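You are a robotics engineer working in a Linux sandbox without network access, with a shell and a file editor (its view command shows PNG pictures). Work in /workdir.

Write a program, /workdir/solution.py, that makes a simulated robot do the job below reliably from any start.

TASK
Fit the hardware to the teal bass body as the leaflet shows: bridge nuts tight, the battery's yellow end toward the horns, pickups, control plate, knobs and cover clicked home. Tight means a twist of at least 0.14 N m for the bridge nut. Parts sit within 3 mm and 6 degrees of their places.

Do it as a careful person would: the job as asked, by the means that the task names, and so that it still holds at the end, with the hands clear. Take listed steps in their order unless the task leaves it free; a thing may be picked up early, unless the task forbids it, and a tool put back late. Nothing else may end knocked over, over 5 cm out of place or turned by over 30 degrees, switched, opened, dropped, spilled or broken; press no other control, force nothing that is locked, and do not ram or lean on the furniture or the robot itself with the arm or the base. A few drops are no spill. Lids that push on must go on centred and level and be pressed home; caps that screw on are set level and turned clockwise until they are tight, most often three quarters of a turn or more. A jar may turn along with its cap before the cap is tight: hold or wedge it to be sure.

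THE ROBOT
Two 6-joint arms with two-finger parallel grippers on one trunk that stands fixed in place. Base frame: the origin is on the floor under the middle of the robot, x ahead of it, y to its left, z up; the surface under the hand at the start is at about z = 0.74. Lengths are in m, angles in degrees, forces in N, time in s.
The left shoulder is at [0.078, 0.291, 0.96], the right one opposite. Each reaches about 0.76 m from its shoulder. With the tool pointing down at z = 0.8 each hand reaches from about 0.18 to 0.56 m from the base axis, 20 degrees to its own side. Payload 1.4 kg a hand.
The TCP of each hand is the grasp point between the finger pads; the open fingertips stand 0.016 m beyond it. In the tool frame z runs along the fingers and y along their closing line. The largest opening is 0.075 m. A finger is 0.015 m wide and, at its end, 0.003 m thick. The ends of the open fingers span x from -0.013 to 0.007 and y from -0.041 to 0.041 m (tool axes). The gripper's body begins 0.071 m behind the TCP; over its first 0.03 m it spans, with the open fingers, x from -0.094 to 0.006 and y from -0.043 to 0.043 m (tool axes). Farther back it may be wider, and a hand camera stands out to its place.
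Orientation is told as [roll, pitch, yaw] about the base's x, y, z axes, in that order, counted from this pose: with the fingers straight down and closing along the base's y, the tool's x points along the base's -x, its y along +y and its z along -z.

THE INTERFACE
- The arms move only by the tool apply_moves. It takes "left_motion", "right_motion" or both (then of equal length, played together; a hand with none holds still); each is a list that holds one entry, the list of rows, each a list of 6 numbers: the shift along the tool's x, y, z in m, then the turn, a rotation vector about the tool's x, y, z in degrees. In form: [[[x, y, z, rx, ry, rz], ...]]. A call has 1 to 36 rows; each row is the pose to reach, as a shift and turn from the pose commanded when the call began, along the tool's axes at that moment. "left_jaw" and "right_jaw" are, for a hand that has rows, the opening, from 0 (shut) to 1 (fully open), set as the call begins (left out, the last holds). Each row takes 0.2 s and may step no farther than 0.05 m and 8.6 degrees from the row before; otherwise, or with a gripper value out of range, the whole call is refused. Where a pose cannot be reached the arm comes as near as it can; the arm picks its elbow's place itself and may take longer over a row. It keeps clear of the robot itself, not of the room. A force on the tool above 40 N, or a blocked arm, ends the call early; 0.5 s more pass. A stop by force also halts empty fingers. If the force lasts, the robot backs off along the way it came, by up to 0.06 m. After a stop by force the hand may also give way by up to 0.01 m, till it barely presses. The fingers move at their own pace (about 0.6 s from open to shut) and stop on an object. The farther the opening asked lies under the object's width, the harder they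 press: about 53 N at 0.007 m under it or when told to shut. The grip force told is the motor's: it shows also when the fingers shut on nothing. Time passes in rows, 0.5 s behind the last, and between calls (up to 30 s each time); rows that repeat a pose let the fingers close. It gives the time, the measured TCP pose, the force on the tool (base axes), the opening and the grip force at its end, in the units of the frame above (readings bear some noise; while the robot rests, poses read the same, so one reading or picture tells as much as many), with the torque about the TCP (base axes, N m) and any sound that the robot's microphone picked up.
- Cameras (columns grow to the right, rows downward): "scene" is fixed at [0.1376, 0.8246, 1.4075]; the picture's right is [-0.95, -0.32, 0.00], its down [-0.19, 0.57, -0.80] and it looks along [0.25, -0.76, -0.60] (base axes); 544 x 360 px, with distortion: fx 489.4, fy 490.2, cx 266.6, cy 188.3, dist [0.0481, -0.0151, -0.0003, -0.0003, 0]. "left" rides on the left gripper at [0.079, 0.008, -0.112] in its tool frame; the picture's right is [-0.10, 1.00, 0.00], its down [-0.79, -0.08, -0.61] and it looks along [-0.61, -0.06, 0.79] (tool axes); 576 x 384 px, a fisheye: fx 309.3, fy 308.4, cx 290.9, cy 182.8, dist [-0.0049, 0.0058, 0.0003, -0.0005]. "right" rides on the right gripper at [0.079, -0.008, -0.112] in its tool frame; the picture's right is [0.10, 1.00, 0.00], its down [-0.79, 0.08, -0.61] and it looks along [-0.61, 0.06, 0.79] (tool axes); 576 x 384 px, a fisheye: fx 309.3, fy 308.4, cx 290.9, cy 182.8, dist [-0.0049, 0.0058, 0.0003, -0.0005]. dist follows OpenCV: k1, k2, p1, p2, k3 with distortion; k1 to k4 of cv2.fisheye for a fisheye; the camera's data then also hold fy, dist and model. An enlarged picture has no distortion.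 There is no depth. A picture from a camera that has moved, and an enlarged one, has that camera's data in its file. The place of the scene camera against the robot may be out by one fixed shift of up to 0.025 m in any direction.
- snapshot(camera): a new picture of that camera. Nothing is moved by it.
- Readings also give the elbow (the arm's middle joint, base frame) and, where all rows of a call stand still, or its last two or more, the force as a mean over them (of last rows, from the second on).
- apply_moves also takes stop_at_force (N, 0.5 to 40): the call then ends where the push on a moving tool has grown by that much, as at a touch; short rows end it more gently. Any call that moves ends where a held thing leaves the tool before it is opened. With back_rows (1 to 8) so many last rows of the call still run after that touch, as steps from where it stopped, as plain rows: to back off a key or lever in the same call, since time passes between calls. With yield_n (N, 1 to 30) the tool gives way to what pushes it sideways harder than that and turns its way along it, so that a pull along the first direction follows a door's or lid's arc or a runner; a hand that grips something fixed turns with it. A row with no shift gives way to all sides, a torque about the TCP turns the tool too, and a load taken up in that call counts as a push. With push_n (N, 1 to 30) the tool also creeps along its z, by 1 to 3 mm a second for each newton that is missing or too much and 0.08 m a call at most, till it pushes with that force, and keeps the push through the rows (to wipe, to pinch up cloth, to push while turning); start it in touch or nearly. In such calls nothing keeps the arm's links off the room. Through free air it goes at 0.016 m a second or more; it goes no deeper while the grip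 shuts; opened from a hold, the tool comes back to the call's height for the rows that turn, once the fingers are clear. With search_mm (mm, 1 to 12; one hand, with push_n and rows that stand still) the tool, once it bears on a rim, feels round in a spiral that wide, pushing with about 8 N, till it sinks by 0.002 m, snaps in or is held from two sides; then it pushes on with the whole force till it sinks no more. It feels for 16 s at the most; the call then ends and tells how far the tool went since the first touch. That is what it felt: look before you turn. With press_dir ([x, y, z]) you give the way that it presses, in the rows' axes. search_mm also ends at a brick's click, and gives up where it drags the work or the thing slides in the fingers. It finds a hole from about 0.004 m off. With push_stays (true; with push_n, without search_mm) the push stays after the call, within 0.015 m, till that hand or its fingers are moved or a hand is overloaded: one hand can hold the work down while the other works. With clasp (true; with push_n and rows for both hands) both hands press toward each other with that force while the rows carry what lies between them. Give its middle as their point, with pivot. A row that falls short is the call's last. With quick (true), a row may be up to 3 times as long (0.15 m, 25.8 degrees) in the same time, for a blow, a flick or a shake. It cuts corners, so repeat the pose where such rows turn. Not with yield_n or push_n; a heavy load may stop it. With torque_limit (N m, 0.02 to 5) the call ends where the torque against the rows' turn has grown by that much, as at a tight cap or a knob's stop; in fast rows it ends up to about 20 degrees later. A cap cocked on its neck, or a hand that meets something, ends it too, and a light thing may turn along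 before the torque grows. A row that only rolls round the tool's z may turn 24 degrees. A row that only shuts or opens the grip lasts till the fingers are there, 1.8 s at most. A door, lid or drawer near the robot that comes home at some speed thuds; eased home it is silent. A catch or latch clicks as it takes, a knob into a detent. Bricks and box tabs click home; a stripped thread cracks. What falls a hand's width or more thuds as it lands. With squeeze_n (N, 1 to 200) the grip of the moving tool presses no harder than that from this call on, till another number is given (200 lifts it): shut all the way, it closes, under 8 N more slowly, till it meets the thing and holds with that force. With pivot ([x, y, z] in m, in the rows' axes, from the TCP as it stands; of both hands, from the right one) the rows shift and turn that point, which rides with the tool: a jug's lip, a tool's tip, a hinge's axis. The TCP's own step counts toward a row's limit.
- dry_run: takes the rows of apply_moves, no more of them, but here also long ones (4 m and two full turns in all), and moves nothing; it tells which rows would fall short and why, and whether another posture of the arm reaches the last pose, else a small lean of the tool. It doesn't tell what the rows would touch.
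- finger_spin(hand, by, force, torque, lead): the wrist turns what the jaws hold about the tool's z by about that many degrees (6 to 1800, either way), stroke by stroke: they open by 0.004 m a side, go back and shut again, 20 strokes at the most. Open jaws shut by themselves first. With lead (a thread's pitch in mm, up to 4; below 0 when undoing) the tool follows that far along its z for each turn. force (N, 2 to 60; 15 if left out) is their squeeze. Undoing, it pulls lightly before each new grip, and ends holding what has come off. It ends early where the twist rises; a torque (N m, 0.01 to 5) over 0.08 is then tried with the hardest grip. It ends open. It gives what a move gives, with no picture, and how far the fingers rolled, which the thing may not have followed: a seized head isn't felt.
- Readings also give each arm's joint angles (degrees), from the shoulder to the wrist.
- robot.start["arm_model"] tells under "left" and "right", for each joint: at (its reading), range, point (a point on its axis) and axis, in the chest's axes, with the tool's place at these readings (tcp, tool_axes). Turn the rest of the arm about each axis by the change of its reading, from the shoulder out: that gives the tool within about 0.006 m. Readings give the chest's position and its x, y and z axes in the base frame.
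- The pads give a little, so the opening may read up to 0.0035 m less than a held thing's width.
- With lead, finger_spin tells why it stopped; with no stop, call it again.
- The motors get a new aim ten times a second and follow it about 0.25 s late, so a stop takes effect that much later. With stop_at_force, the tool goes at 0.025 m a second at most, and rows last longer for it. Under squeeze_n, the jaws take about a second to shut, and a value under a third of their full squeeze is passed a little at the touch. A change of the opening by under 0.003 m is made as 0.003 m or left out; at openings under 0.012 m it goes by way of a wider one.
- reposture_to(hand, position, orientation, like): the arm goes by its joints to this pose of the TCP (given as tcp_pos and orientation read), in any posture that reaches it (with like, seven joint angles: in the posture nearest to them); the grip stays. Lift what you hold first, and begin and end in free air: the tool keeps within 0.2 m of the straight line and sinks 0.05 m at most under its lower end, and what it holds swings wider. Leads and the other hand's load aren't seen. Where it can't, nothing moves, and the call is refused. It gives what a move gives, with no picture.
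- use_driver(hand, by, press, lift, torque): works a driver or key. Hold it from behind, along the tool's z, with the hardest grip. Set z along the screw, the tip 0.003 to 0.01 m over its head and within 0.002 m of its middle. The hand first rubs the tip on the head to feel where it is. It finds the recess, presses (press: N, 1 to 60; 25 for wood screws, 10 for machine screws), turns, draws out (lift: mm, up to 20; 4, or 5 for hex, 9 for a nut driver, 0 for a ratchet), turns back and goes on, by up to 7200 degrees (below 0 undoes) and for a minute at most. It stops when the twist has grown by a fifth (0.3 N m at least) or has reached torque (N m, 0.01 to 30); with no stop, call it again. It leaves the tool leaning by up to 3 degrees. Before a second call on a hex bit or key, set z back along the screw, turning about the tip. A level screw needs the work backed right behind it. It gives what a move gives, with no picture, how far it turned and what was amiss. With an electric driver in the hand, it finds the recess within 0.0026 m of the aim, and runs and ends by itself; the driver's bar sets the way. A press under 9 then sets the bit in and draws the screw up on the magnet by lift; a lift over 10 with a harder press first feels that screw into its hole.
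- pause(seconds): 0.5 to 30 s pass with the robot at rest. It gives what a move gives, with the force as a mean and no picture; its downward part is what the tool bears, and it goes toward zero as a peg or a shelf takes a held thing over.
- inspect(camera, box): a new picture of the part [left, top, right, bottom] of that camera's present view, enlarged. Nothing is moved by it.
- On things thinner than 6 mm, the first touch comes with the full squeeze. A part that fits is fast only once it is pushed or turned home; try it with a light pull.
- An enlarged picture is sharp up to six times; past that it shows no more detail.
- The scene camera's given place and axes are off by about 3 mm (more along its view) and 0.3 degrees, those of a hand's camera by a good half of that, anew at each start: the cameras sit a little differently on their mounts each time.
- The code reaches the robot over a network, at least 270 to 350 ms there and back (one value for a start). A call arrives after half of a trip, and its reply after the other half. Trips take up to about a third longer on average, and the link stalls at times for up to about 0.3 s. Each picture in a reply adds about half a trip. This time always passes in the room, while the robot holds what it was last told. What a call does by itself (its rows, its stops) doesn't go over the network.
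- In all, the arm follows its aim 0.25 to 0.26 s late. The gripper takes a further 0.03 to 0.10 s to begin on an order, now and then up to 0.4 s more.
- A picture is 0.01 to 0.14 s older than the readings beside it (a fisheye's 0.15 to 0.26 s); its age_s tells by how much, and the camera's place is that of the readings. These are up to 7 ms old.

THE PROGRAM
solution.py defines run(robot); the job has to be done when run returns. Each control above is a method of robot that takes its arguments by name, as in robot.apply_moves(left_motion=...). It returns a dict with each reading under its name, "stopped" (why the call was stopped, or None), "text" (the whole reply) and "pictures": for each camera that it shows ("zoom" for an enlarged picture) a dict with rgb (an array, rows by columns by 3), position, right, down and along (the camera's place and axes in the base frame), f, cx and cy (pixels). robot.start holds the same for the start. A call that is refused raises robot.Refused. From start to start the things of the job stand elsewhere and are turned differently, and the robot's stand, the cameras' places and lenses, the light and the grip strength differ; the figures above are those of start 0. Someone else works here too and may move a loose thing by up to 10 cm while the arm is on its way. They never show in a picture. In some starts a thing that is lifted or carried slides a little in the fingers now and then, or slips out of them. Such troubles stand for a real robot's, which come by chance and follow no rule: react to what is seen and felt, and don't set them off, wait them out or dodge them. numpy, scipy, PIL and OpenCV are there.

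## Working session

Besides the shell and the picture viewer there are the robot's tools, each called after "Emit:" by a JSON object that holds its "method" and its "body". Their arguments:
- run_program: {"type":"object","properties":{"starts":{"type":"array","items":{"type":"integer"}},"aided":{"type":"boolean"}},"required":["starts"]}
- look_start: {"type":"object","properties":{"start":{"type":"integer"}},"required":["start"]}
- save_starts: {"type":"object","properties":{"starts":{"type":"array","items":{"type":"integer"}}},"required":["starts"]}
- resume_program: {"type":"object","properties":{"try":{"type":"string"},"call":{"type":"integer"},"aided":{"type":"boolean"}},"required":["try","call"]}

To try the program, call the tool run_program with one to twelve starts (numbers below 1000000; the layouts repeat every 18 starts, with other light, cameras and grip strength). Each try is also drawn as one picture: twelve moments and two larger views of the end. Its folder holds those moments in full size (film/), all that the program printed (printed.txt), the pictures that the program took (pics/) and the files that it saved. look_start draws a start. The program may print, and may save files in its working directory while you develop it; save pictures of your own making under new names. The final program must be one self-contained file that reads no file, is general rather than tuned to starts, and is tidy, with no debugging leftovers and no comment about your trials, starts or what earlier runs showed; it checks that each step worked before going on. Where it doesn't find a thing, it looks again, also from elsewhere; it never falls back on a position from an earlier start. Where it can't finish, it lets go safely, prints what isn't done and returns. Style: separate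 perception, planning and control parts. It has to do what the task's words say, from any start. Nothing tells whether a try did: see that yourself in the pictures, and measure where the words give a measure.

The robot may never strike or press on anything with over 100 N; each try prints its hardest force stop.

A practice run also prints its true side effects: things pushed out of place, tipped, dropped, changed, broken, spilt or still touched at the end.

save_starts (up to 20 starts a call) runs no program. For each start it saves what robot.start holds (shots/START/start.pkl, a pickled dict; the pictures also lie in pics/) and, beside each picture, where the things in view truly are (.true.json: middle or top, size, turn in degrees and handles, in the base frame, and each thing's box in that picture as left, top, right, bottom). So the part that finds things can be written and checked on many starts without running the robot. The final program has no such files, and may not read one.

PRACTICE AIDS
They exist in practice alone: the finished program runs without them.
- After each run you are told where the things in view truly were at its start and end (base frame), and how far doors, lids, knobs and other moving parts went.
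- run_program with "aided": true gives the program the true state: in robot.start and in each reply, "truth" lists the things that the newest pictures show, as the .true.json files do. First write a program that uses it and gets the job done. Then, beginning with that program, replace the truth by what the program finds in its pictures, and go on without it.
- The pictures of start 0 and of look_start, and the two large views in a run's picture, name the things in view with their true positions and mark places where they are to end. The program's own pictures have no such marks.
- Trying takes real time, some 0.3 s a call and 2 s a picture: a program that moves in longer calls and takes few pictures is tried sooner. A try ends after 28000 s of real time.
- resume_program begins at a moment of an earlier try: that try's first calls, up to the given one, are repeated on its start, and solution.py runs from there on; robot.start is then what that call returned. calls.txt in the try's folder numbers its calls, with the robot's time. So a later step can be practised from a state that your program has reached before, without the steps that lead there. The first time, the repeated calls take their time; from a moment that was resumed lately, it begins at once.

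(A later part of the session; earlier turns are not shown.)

View /workdir/runs/051_start127/film.png

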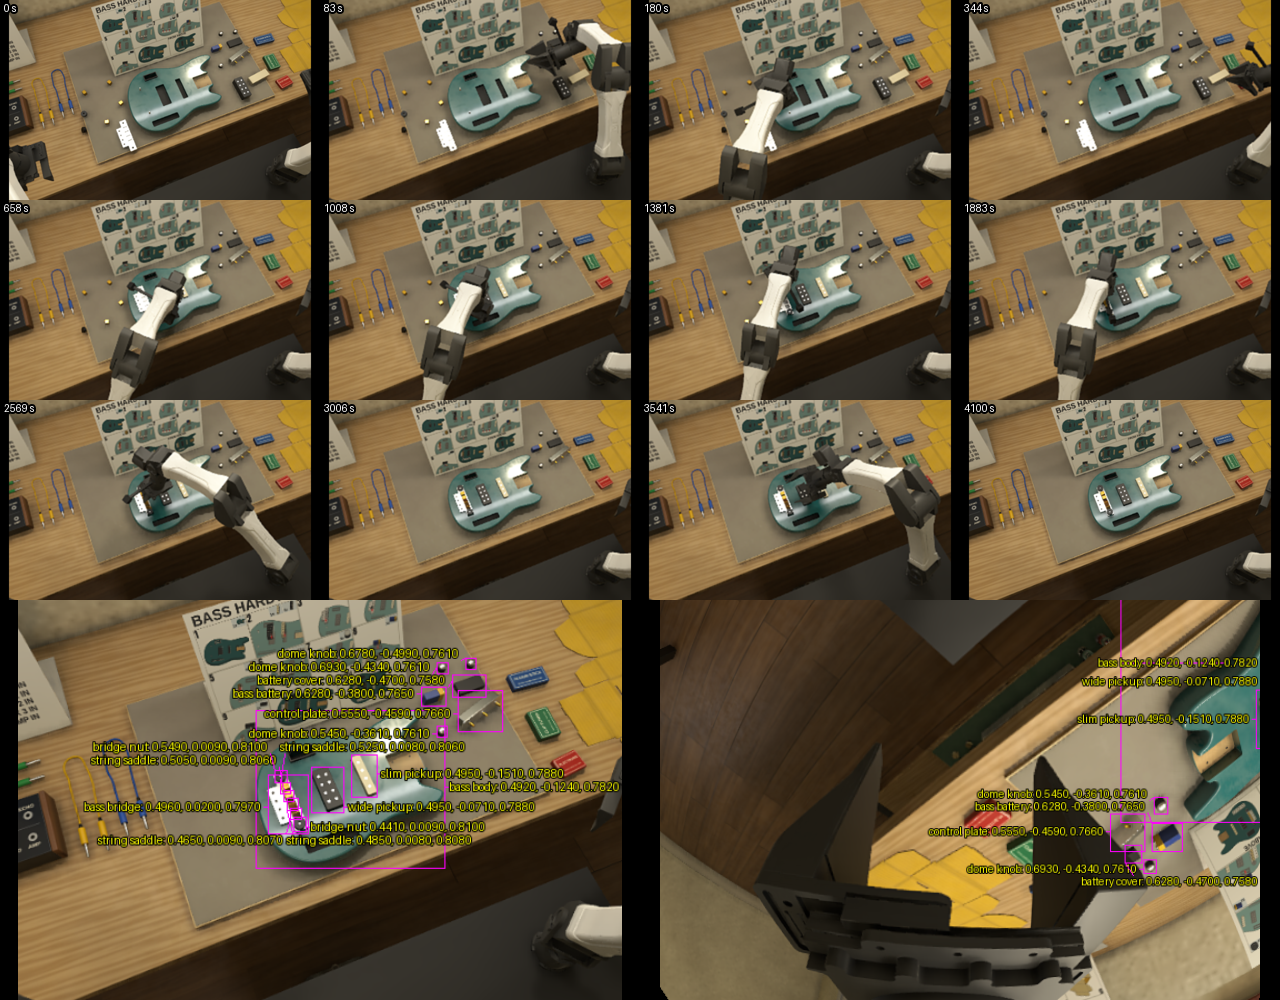

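View /workdir/runs/051_start131/film.png

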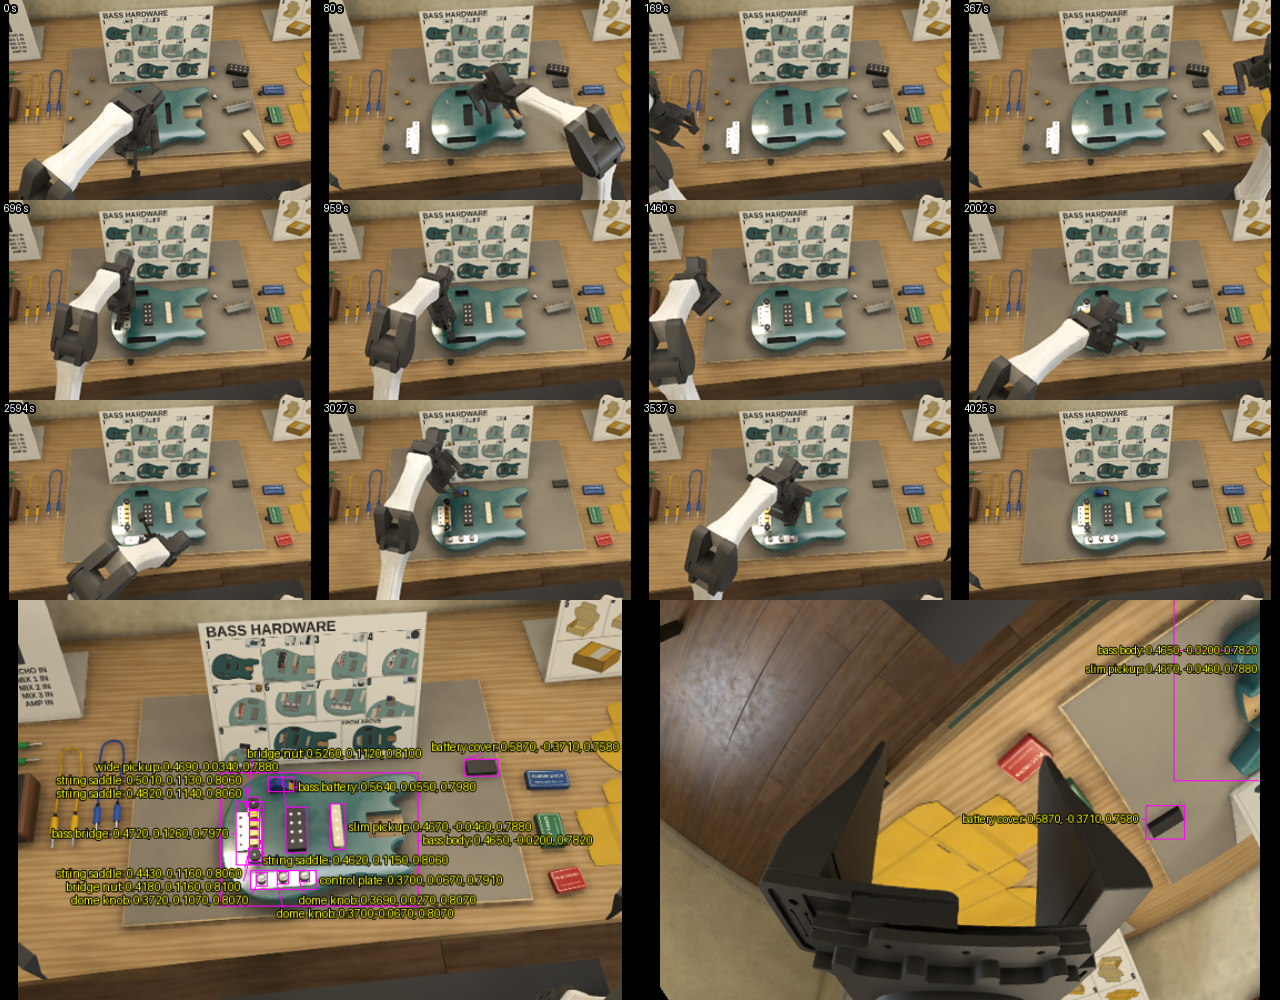

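```bash
cd /workdir && cat src/80_handling.py
```

```text
# ======================================================================================
# Control: taking parts, setting them down and putting them in
# ======================================================================================

STROKE_STEP, HOP, HOME, CLICK_FORCES = 5, 0.005, 0.0018, (10, 18, 26, 33)


def nearest_twin(kind, seat, pose):
    """The seat, turned as the part may be so that it is nearest to this pose."""
    if kind.round:
        return shift(seat[:3, 3]) @ swing(pose[:3, 2], seat[:3, 2]) @ spin(pose)
    return min(seat @ kind.twins, key=lambda twin: gap(twin, pose)[1])


class Hold:
    """A part between an arm's fingers; the grip is its pose in the tool's frame."""

    def __init__(self, arm, part, grip, carry):
        self.arm, self.part, self.kind, self.rough = arm, part, part.kind, carry.rough
        self.width = arm.opening if carry.rough else carry.width
        self.way_back = replace(carry, place=arm.tool, grasp=inverse(grip), rest=part.pose)
        self.set_grip(grip)

    def set_grip(self, grip):
        shape = self.kind.shape
        self.grip, self.arm.load = grip, apply(grip, np.vstack([shape.hull, shape.skin[::4]]))

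    @property
    def pose(self):
        return self.arm.tool @ self.grip

    @property
    def firm(self):
        least = max(0.005, self.width / 3) if self.rough else self.width - 0.0045
        return least < self.arm.opening < self.width + 0.003

    def gauge(self, higher, most):
        """A touch tells that the part is so much higher than thought, along the camera's sight.

        Returns by how much it is taken to be farther from the camera.
        """
        tool = self.arm.tool
        ray = unit(self.pose[:3, 3] - apply(tool, self.arm.lens.eye))
        farther = np.clip(higher / ray[2], -most, most)
        self.set_grip(inverse(tool) @ shift(farther * ray) @ self.pose)
        return farther

    def tool_for(self, pose):
        return pose @ inverse(self.grip)

    def check(self):
        if not self.firm:
            raise Trouble(f"the {self.kind.name} is not in the fingers as it should be")

    def refit(self, view, play, blockers=()):
        """See how the part sits in the fingers, where it was known to so many mm."""
        self.check()
        tool = self.arm.tool
        fit = fit_held(self.kind, self.pose, tool, -upward(tool), view, play, blockers)
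        if fit.support < 0.25:
            raise Trouble(f"the {self.kind.name} does not show in the fingers")
        self.set_grip(inverse(tool) @ fit.pose)
        return fit

    def look(self, play):
        """Make sure of the part in the fingers; how a pinched one sits is left open."""
        self.check()
        if not self.rough:
            self.refit(self.arm.enlarge(apply(self.pose, self.kind.shape.hull), 0.012), play)

    def lower(self, pose, beyond):
        """Go down gently to this pose of the part, and so much farther as far as it can."""
        self.arm.glide(self.tool_for(shift(0, 0, -beyond) @ pose), stride=0.003, bearing=True)
        self.check()

    def release(self, spare, carried=True):
        """Stop pressing and open the fingers by that much."""
        self.arm.load = None
        self.arm.relax()
        self.arm.set_jaw(self.width + spare, 3)
        if carried:
            self.part.pose = self.pose


class Fitter:
    """Brings one part after another to its seat."""

    def __init__(self, bench):
        self.bench, self.hold, self.stance = bench, None, None

    def plan(self, part, seat):
        """The next carry; the clutter counts for less if there is no safe way otherwise."""
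        bench, best, least = self.bench, None, np.inf
        arms = {hand: arm.kinematics for hand, arm in bench.arms.items()}
        for doubted, risk in ((0, 0), (0.005, 1), (0.015, 4), (1, 6)):
            terrain = bench.room_for(part, doubted)
            for rough in (False, True):
                if least > 5 + risk:
                    carry = (plan_pinch(terrain, arms, part, bench.rng) if rough
                             else plan_carry(terrain, arms, part, seat))
                    if carry and carry.risk + risk + 2 * rough < least:
                        best, least = carry, carry.risk + risk + 2 * rough
        drag = plan_drag(bench.room_for(part, 0.005), arms, part) if least > 7 else None
        return drag if drag and drag.risk < least else best

    def sight(self, arm, part):
        """The pose of a loose part as the hand over it sees it."""
        kind, view = part.kind, arm.enlarge(part.hull, 0.014)
        flat = gap(flattened(kind, part.pose), np.eye(4))[1] < 3
        prior = doubt((4, 4, 1.2), (0.7, 0.7, 5) if flat else (3, 3, 5))
        blockers = [(self.bench.terrain([part], 1), np.eye(4), 0.0)]
        fit = max((fit_part(kind, part.pose, view, prior, spans + (2, 1.5, 1, 0.7), part.centre,
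                            blockers) for spans in ((3,), (7, 5, 3))), key=lambda fit: fit.support)
        if fit.support < 0.4:
            part.studied = False
            raise Trouble(f"the {kind.name} does not lie as it did")
        return fit.pose

    def come_over(self, part, move):
        """Bring the hand close over a part; returns its arm and the move's pick as now seen."""
        bench, self.stance = self.bench, move.pick
        arm, terrain = bench.use(move.hand), bench.terrain(doubted=0.015)
        over = approach(terrain, arm.kinematics, move.pick, move.opening)
        top = layers(part.hull[:, :2], part.hull[:, 2].max())
        aside = vantage(terrain, arm.kinematics, arm.lens, over, top, bench.rng)
        arm.go(terrain, *((over, move.opening) if aside is None else (aside, OPEN)), 0.008)
        seen = self.sight(arm, part)
        if part.kind.round:
            seen = nearest_twin(part.kind, seen, part.pose)
        tool, part.pose = seen @ inverse(part.pose) @ move.pick, seen
        if aside is not None:
            arm.go(terrain, approach(terrain, arm.kinematics, tool, move.opening), move.opening,
                   0.008)
        tips = finger_points(tool[None], FINGER_END, move.opening)[0, :, 2].min()
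        above = hovering(tool, max(part.hull[:, 2].max() - tips + 0.005, 0.022))
        arm.glide(above)
        arm.settle_at(above, 0.0012, 2)
        return arm, tool

    def drag(self, part, drag):
        """Slide a part along under the tips of the closed fingers."""
        arm, tool = self.come_over(part, drag)
        self.bench.shunned.append(tool)
        arm.set_jaw(0)
        arm.glide(hovering(tool, -0.003), stride=0.004, bearing=True)
        start, part.studied = arm.tool, False
        moves = shift(np.outer(np.linspace(0, 1, 12), drag.move))
        points = apply(moves, apply(tool @ inverse(drag.pick), drag.point)[None])[:, 0]
        arm.bear_down(start, points[0], 3)
        arm.follow(arm.kinematics.pressing(moves @ start, points, 3), 0.004, bearing=True)
        arm.relax()
        part.pose = shift((arm.tool - start)[:3, 3] * [1, 1, 0]) @ part.pose
        arm.rise(HOVER)

    def take(self, part, carry):
        """Close the fingers on a part, lift it and see how it sits in them."""
        arm, tool = self.come_over(part, carry)
        arm.descend(tool)
        grip = inverse(arm.tool) @ tool @ inverse(carry.grasp)
        arm.set_jaw(0, 3, 200 * part.kind.size + 4 if carry.rough else 200)
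        grip = shift(0, -apply(grip, carry.grasp[:3, 3])[1], 0) @ grip
        self.hold, part.studied = Hold(arm, part, grip, carry), False
        self.hold.check()
        self.bench.loose.remove(part)
        arm.rise(HOVER + 0.005)
        self.hold.look(1.2)

    def let_go(self, spare, note):
        hold, self.hold = self.hold, None
        hold.release(spare)
        note(hold.part)
        hold.arm.rise(HOVER)

    def set_down(self, carry):
        """Put the held part where the carry ends, so that it comes to lie as planned."""
        bench, hold, arm, self.stance = self.bench, self.hold, self.hold.arm, carry.place
        pose = carry.place @ inverse(carry.grasp)
        tool = hold.tool_for(nearest_twin(hold.kind, pose, carry.place @ hold.grip))
        arm.go(bench.terrain(doubted=0.015), arm.kinematics.solve(hovering(tool)), None, 0.008)
        with suppress(Trouble):
            hold.look(0.4)
        hold.check()
        pose = nearest_twin(hold.kind, pose, hold.pose)
        arm.settle_at(hold.tool_for(shift(0, 0, 0.008) @ pose), 0.002, 2)
        for beyond in (0.005, 0.009):
            hold.lower(pose, beyond)
            if (pose - hold.pose)[2, 3] < beyond - 0.003:
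                break
        self.let_go(WIDE, bench.loose.append)
        part, ground = hold.part, apply(carry.rest, hold.kind.shape.hull)[:, 2].min()
        part.pose = lay_down(part.kind, flattened(part.kind, part.pose) @ spin(part.pose),
                             np.r_[part.centre[:2], ground])
        part.studied = not carry.rough

    def see_seat(self, view, kind, number, hidden=()):
        """Where a seat truly is: by the body with all its parts, then by what it is cut into."""
        bench, pivot = self.bench, (self.bench.body @ kind.seat(number))[:3, 3]
        others = [part for part in bench.fitted if part is not bench.seated(kind, number)]
        placed = [(part.kind.shape, part.kind.seat(part.number)) for part in others]
        hidden = [*hidden, *((part.kind.shape, part.pose, 2 * MM) for part in bench.fitted
                             if part not in others)]
        whole = fit_assembly(view, bench.body, placed, pivot, hidden)
        if whole.support < 0.33:
            raise Trouble(f"the seat of the {kind.name} does not show")
        if whole.support > 0.45 and gap(level(whole.pose, BODY_TOP), bench.body)[0] > 0.002:
            bench.settle(whole.pose, bench.mat)
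        bearer, place = (kind.host.shape, kind.host.seat(0)) if kind.host else (BODY, np.eye(4))
        hidden += [(shape, whole.pose @ pose, MM) for shape, pose in placed if shape is not bearer]
        hidden += [(BODY_BLOCK, whole.pose, -0.5 * MM)] * (bearer is not BODY)
        fit = fit_shape(bearer, whole.pose @ place, [view], doubt((0.7, 0.7, 0.4), (0.2, 0.2, 0.5)),
                        (1.5, 1, 0.7, 0.5), pivot, hidden)
        return (fit.pose @ inverse(place) if fit.support > 0.4 else whole.pose) @ kind.seat(number)

    def aim(self, number):
        """The seat, as one picture shows it together with the held part."""
        hold, kind = self.hold, self.hold.kind
        seat = self.bench.body @ kind.seat(number)
        view = hold.arm.enlarge(np.vstack([apply(pose, kind.shape.hull)
                                           for pose in (seat, hold.pose)]), 0.028)
        hold.refit(view, 0.3, [(BODY_BLOCK, self.bench.body, 0.0)]
                   + [(part.kind.shape, part.pose, 0.5 * MM) for part in self.bench.fitted])
        seat = self.see_seat(view, kind, number, [(kind.shape, hold.pose, MM)])
        return nearest_twin(kind, seat, hold.pose)

    def come_to_seat(self, carry, number):
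        """Bring the held part close over its seat; returns the seat as seen from there."""
        bench, hold, arm, kind = self.bench, self.hold, self.hold.arm, self.hold.kind
        seat = nearest_twin(kind, bench.body @ kind.seat(number), carry.place @ hold.grip)
        terrain, entry = bench.terrain(doubted=0.015), kind.entry * MM
        tool = hold.tool_for(shift(0, 0, entry) @ seat)
        arm.go(terrain, approach(terrain, arm.kinematics, tool, arm.opening, arm.load, 0.012), None,
               0.008)
        seat = self.aim(number)
        height = (hold.pose - seat)[2, 3]
        if height > entry + 0.017:
            arm.settle_at(hold.tool_for(shift(0, 0, height) @ seat), 0.001, 3)
        arm.settle_at(hold.tool_for(shift(0, 0, entry + HOP + MM) @ seat), 0.0004, 3)
        return self.aim(number)

    def hook_on(self, seat):
        """Tip the held cover over a corner of its box, draw it snug there and lay it level."""
        hold, arm, touching = self.hold, self.hold.arm, 4.4
        corners = hooking_corners(self.bench.terrain(doubted=1), arm.kinematics, seat, hold.grip,
                                  arm.opening)
        for corner in np.tile(corners, (2, 1)):
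            arm.settle_at(hold.tool_for(hooked(seat, corner, 5, 13)), 0.001, 3)
            hold.lower(hooked(seat, corner, 5, touching), 0.007)
            hold.gauge((hooked(seat, corner, 5, touching) - hold.pose)[2, 3], 0.005)
            way = [hold.tool_for(hooked(seat, corner, *step))
                   for step in ((4, 3), (-5, 3), (-5, 3, 0), (-4, -2, 0))]
            arm.glide(*way, stride=0.002, sweep=1.5, bearing=True)
            arm.bear_down(arm.tool, seat[:3, 3], 4.5)
            if (hold.pose - seat)[2, 3] < 0.004:
                return seat
            arm.rise(HOP + 0.006)
            seat = self.aim(0)
        return self.hop_in(seat, 0)

    def hop_in(self, seat, number):
        """Hop the held part onto its seat until it sinks in; returns the seat as last seen."""
        hold, arm, kind = self.hold, self.hold.arm, self.hold.kind
        entry, caught = kind.entry * MM, {NUT: 2, KNOB: 8}.get(kind, 3.5) * MM
        drift, farther, unsure = np.zeros(3), 0.0, False
        for attempt in range(20):
            gauging = unsure or kind is NUT and attempt % 6 == 1  # on the pin's tip, for its height
            aside = (0.0055 * arm.tool[:3, 1] if gauging else
                     0.5 * MM * np.sqrt(max(attempt - 2, 0)) * turn(Z, 137 * attempt)[:3, 0])
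            arm.settle_at(hold.tool_for(shift(aside + (entry + HOP) * Z) @ seat), 0.0004, 3)
            hold.lower(shift(aside - drift + entry * Z) @ seat, 0.003)
            arm.bear_down(arm.tool, apply(hold.pose, kind.middle), 4.5)
            landed = (hold.pose - seat)[:3, 3] - aside
            seat = self.aim(number)
            sunk = entry - (hold.pose - seat)[2, 3]
            if sunk > caught and not gauging:
                return seat
            unsure = sunk > 0.0035 and not gauging
            if not unsure:
                drift += 0.4 * landed * [1, 1, 0]
                farther += hold.gauge(sunk, 0.003)
            if abs(farther) > 0.0085:
                raise Trouble(f"the {kind.name} does not come down on the rim of its seat")
            arm.rise(HOP + MM + max(sunk, 0))
        raise Trouble(f"the {kind.name} does not enter its seat")

    def press(self, arm, tool, point, forces, play=np.inf):
        """Press with growing force until a click is heard; tells whether it was.

        If the tool stays above its pose by more than the play, the part is perched on something.
        """
        link, snaps, perched = self.bench.link, self.bench.link.snaps, False
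        with suppress(Trouble):
            for force in forces:
                stopped = arm.bear_down(tool, point, force)["stopped"]
                perched = (arm.tool - tool)[2, 3] > play and link.snaps == snaps
                if stopped or perched or link.snaps > snaps:
                    break
        arm.relax()
        if perched:
            raise Trouble("the part does not go down into its seat")
        return link.snaps > snaps

    def insert(self, carry, number):
        """Put the held part into its seat, as deep as the fingers can take it, and let go."""
        bench, hold, arm, kind = self.bench, self.hold, self.hold.arm, self.hold.kind
        snaps, self.stance, hold.part.number = bench.link.snaps, carry.place, number
        seat = self.come_to_seat(carry, number)
        seat = self.hook_on(seat) if kind is COVER else self.hop_in(seat, number)
        pose = shift(0, 0, (seat - hold.pose)[2, 3] + 0.006 * (kind is NUT)) @ hold.pose
        tool, point = hold.tool_for(pose), apply(pose, kind.middle)
        if kind is NUT or hand_fits(bench.room_for(hold.part, 1), tool[None],
                                    hold.width + RELEASE)[0]:
            hold.lower(pose, 0.004)
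            self.press(arm, tool, point, *((CLICK_FORCES, 0.0028) if kind.clicks else ((4,),)))
        else:
            hold.lower(shift(0, 0, kind.let_go * MM) @ pose, 0.0)
        hold.part.fast = kind is not NUT and (bench.link.snaps > snaps or not kind.clicks)
        self.let_go(RELEASE + MM, bench.seat)

    def see_fitted(self, view, part):
        """How far above its seat a view shows a fitted part; None if it does not show it there."""
        kind, bench = part.kind, self.bench
        seat = self.see_seat(view, kind, part.number)
        body = seat @ inverse(kind.seat(part.number))
        blockers = [(BODY_BLOCK, body, 0.0)] + [
            (other.kind.shape, body @ inverse(bench.body) @ other.pose, 0.0)
            for other in bench.fitted if other is not part]
        fits = [fit_shape(kind.shape, shift(0, 0, height) @ seat, [view],
                          doubt((0.4, 0.4, 3), (1.5, 1.5, 0.7)), (2.5, 2, 1.5, 1, 0.7, 0.5),
                          blockers=blockers) for height in np.arange(0, kind.entry, 3.5) * MM]
        fit = max(fits, key=lambda fit: fit.support - np.interp(
            (fit.pose - seat)[2, 3], (-0.003, -0.002, 0, 0.02), (0.2, 0, 0, 0.12)))
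        colour = colour_match(view, kind, fit.pose, blockers, BODY_TOP + 0.003)
        there = (fit.support > 0.45 and fit.length > kind.size
                 and colour > (0.6 if kind is COVER else 0.25))
        return (fit.pose - seat)[2, 3] if there else None

    def measure(self, arm, part):
        """How far above its seat a fitted part stands, seen by this arm or else from elsewhere.

        A part that should be home by now is given a second look if it does not seem so.
        """
        bench, views, heights = self.bench, [], []
        while len(views) < 3 and len(heights) <= part.fast and min(heights, default=1) > HOME:
            if views or arm is None or angle(apply(arm.tool, arm.lens.eye) - part.centre, Z) < 16:
                arm = bench.look_at(part.centre, part.kind.size, views)
            arm.back_off(bench.terrain(doubted=1), 0.003)
            if arm.opening < OPEN - 0.003:
                arm.set_jaw(OPEN)
            views.append(arm.enlarge(part.hull, 0.028))
            height = self.see_fitted(views[-1], part)
            heights += [] if height is None else [height]
        if not heights:
            bench.loosen(part)
            raise Trouble(f"the {part.kind.name} is not in its seat")
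        return min(heights)

    def push_home(self, part):
        """Press on a part that lies in its seat with the tips of the closed fingers."""
        bench, kind = self.bench, part.kind
        terrain = bench.terrain(doubted=1)
        points = apply(part.pose, [(x, 0, 0) for x in ((-0.02, 0.02) if kind is PLATE else (0,))])
        points[:, 2] = terrain.height(points)
        (tools, points), costs = fingertips_at(points), {}
        for hand, arm in bench.arms.items():
            costs[hand] = stance_costs(terrain, arm.kinematics, shift(0, 0, 0.004) @ tools, 0.0)
            fits = np.isfinite(costs[hand])
            costs[hand][fits] += 5 * ~can_press(arm.kinematics, tools[fits], points[fits])
        hand = min(HANDS, key=lambda hand: costs[hand].min())
        best = costs[hand].argmin()
        if not np.isfinite(costs[hand][best]):
            raise Trouble(f"no way to press the {kind.name}")
        arm, tool, point = bench.use(hand), tools[best], points[best]
        bench.shunned.append(tool)
        arm.go(terrain, arm.kinematics.solve(hovering(tool, 0.025)), 0.0, 0.006)
        arm.settle_at(hovering(tool, 0.008), 0.001, 3)
        arm.glide(hovering(tool, -0.003), stride=0.003, bearing=True)
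        part.fast |= self.press(arm, tool, point, CLICK_FORCES if kind.clicks else (8,))
        arm.rise(HOVER)
        return arm

    def turning_ways(self, part, arm, terrain):
        """The tool's poses along the best clockwise stroke on a nut, and how far it turns."""
        best, step = (0, None), STROKE_STEP
        for tilt in np.arange(-30, 46, 7.5):
            tools = (shift(part.pose[:3, 3] + 0.011 * Z) @ turn(Z, -np.arange(0, 720, step))
                     @ turn(Y, tilt) @ DOWN @ shift(0, 0, 0.003 - TIP))
            q = arm.kinematics.solve(tools)
            fits = np.isfinite(stance_costs(terrain, arm.kinematics, tools, 0.0237 + 0.008))
            fits[1:] &= np.abs(np.diff(q, axis=0)).max(1) < 3 * step
            for first in np.flatnonzero(fits[:len(fits) // 2]):
                count = np.cumprod(fits[first:first + 44]).sum()
                if step * (count - 1) - abs(tilt) > best[0]:
                    best = (step * (count - 1) - abs(tilt), tools[first:first + count])
        return best

    def tighten(self, part, height, torque=0.3):
        """Screw a nut down its stud, stroke by stroke, until it takes that twist."""
        bench, width = self.bench, 0.0237
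        terrain = bench.terrain([part], 1)
        ways = {hand: self.turning_ways(part, arm, terrain) for hand, arm in bench.arms.items()}
        hand = max(HANDS, key=lambda hand: ways[hand][0])
        if ways[hand][0] < 15:
            raise Trouble("no room to turn the bridge nut")
        arm, way = bench.use(hand), ways[hand][1]
        arm.go(bench.terrain(doubted=1), arm.kinematics.solve(hovering(way[len(way) // 2])), OPEN,
               0.006)
        view = arm.enlarge(part.hull, 0.028)
        way = shift((self.see_seat(view, NUT, part.number) - part.pose)[:3, 3]) @ way
        arm.set_jaw(width + 0.008)
        arm.settle_at(shift(0, 0, height + 0.018) @ way[len(way) // 2], 0.001, 2)
        back = way[len(way) // 2::-1]
        turned = 0.0
        while turned < 10 * 360:
            lift = shift(0, 0, max(height - turned / 360 * MM, 0))
            arm.follow(arm.kinematics.solve(lift @ back), sweep=8)
            arm.settle_at(lift @ way[0], 0.001, 2)
            arm.set_jaw(0, 3)
            if not 0.019 < arm.opening < 0.026:
                raise Trouble("the bridge nut is not between the fingers")
            before = arm.reading("ft_torque")[2]
            reply = arm.follow(arm.kinematics.solve(lift @ way), sweep=6, bearing=True,
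                               torque_limit=torque)
            tight = reply["stopped"] and self.wring(arm, part, before, torque) > 0.7 * torque
            reached = np.argmin([gap(arm.tool, tool)[1] for tool in way])
            arm.relax()
            arm.set_jaw(width + 0.008)
            if tight:
                part.fast = True
                arm.rise(HOVER)
                return arm
            turned, back = turned + max(reached * STROKE_STEP, 30), way[reached::-1]
        raise Trouble("the bridge nut does not get tight")

    def wring(self, arm, part, before, torque):
        """Turn a gripped nut on by a few degrees, up to that twist; returns the twist felt."""
        start, felt = arm.tool, []
        for degrees in np.arange(2, 15, 1.5):
            tool = shift(part.centre) @ turn(Z, -degrees) @ shift(-part.centre) @ start
            arm.glide(tool, bearing=True, settle=3)
            felt.append(arm.reading("ft_torque")[2] - before)
            if min(felt[-2:]) > torque:
                break
        return np.sort(felt)[-2:].mean()

    def bring(self, kind, number):
        """Put a loose part into that seat, by as many carries as it takes; returns the last arm."""
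        bench = self.bench
        part = bench.seek(kind)
        for _ in range(6):
            if not part.studied:
                bench.study(part)
            carry = self.plan(part, bench.body @ kind.seat(number))
            if not carry:
                raise Trouble(f"no way to take the {kind.name} to its seat")
            if isinstance(carry, Drag):
                self.drag(part, carry)
                continue
            self.take(part, carry)
            if carry.rest is None:
                self.insert(carry, number)
                return bench.arms[carry.hand]
            self.set_down(carry)
        raise Trouble(f"the {kind.name} does not come to lie as it is needed")

    def fit(self, kind, number):
        """Fill a seat, or go on with the part that is in it, and see that the part is home."""
        arm = None if self.bench.seated(kind, number) else self.bring(kind, number)
        part = self.bench.seated(kind, number)
        height = self.measure(arm, part)
        for _ in range(5):
            if height > HOME or not part.fast:
                arm = self.tighten(part, height) if kind is NUT else self.push_home(part)
                height = self.measure(arm, part)
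        part.home = height <= HOME
        if not part.home:
            raise Trouble(f"the {kind.name} does not go home")
        if not part.fast:
            print(f"The {kind.name} is pressed home, but it was not heard to click.")

    def recover(self):
        """After a mishap: put back what is still held, and get both hands open and clear."""
        bench, hold = self.bench, self.hold
        if self.stance is not None:
            bench.shunned.append(self.stance)
        if hold and hold.firm:
            if hold.part in bench.loose:
                bench.loose.remove(hold.part)
            with suppress(Trouble):
                hold.arm.relax()
                hold.arm.back_off(bench.terrain(doubted=1))
                self.set_down(hold.way_back)
                hold.part.studied = False
        if self.hold:
            self.give_up()
        for arm in bench.arms.values():
            with suppress(Trouble):
                arm.relax()
                arm.back_off(bench.terrain(doubted=0.015))
        self.stance = None

    def give_up(self):
        """Open the fingers where they are, after lowering what they may still hold."""
        bench, hold, arm = self.bench, self.hold, self.hold.arm
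        self.hold, taken, held = None, hold.part not in bench.loose, arm.opening > 0.004
        if taken and held:
            hull = apply(hold.pose, hold.kind.shape.hull)
            drop = (hull[:, 2] - bench.terrain(doubted=1).height(hull).clip(TABLE_TOP)).min()
            with suppress(Trouble):
                arm.glide(shift(0, 0, -max(drop, 0)) @ arm.tool, stride=0.006, bearing=True)
        hold.release(max(arm.opening - hold.width, 0) + WIDE, taken)
        if taken and bench.over_seat(hold.part):
            bench.seat(hold.part)
        elif taken:
            (bench.loosen if held else bench.lose)(hold.part)
```

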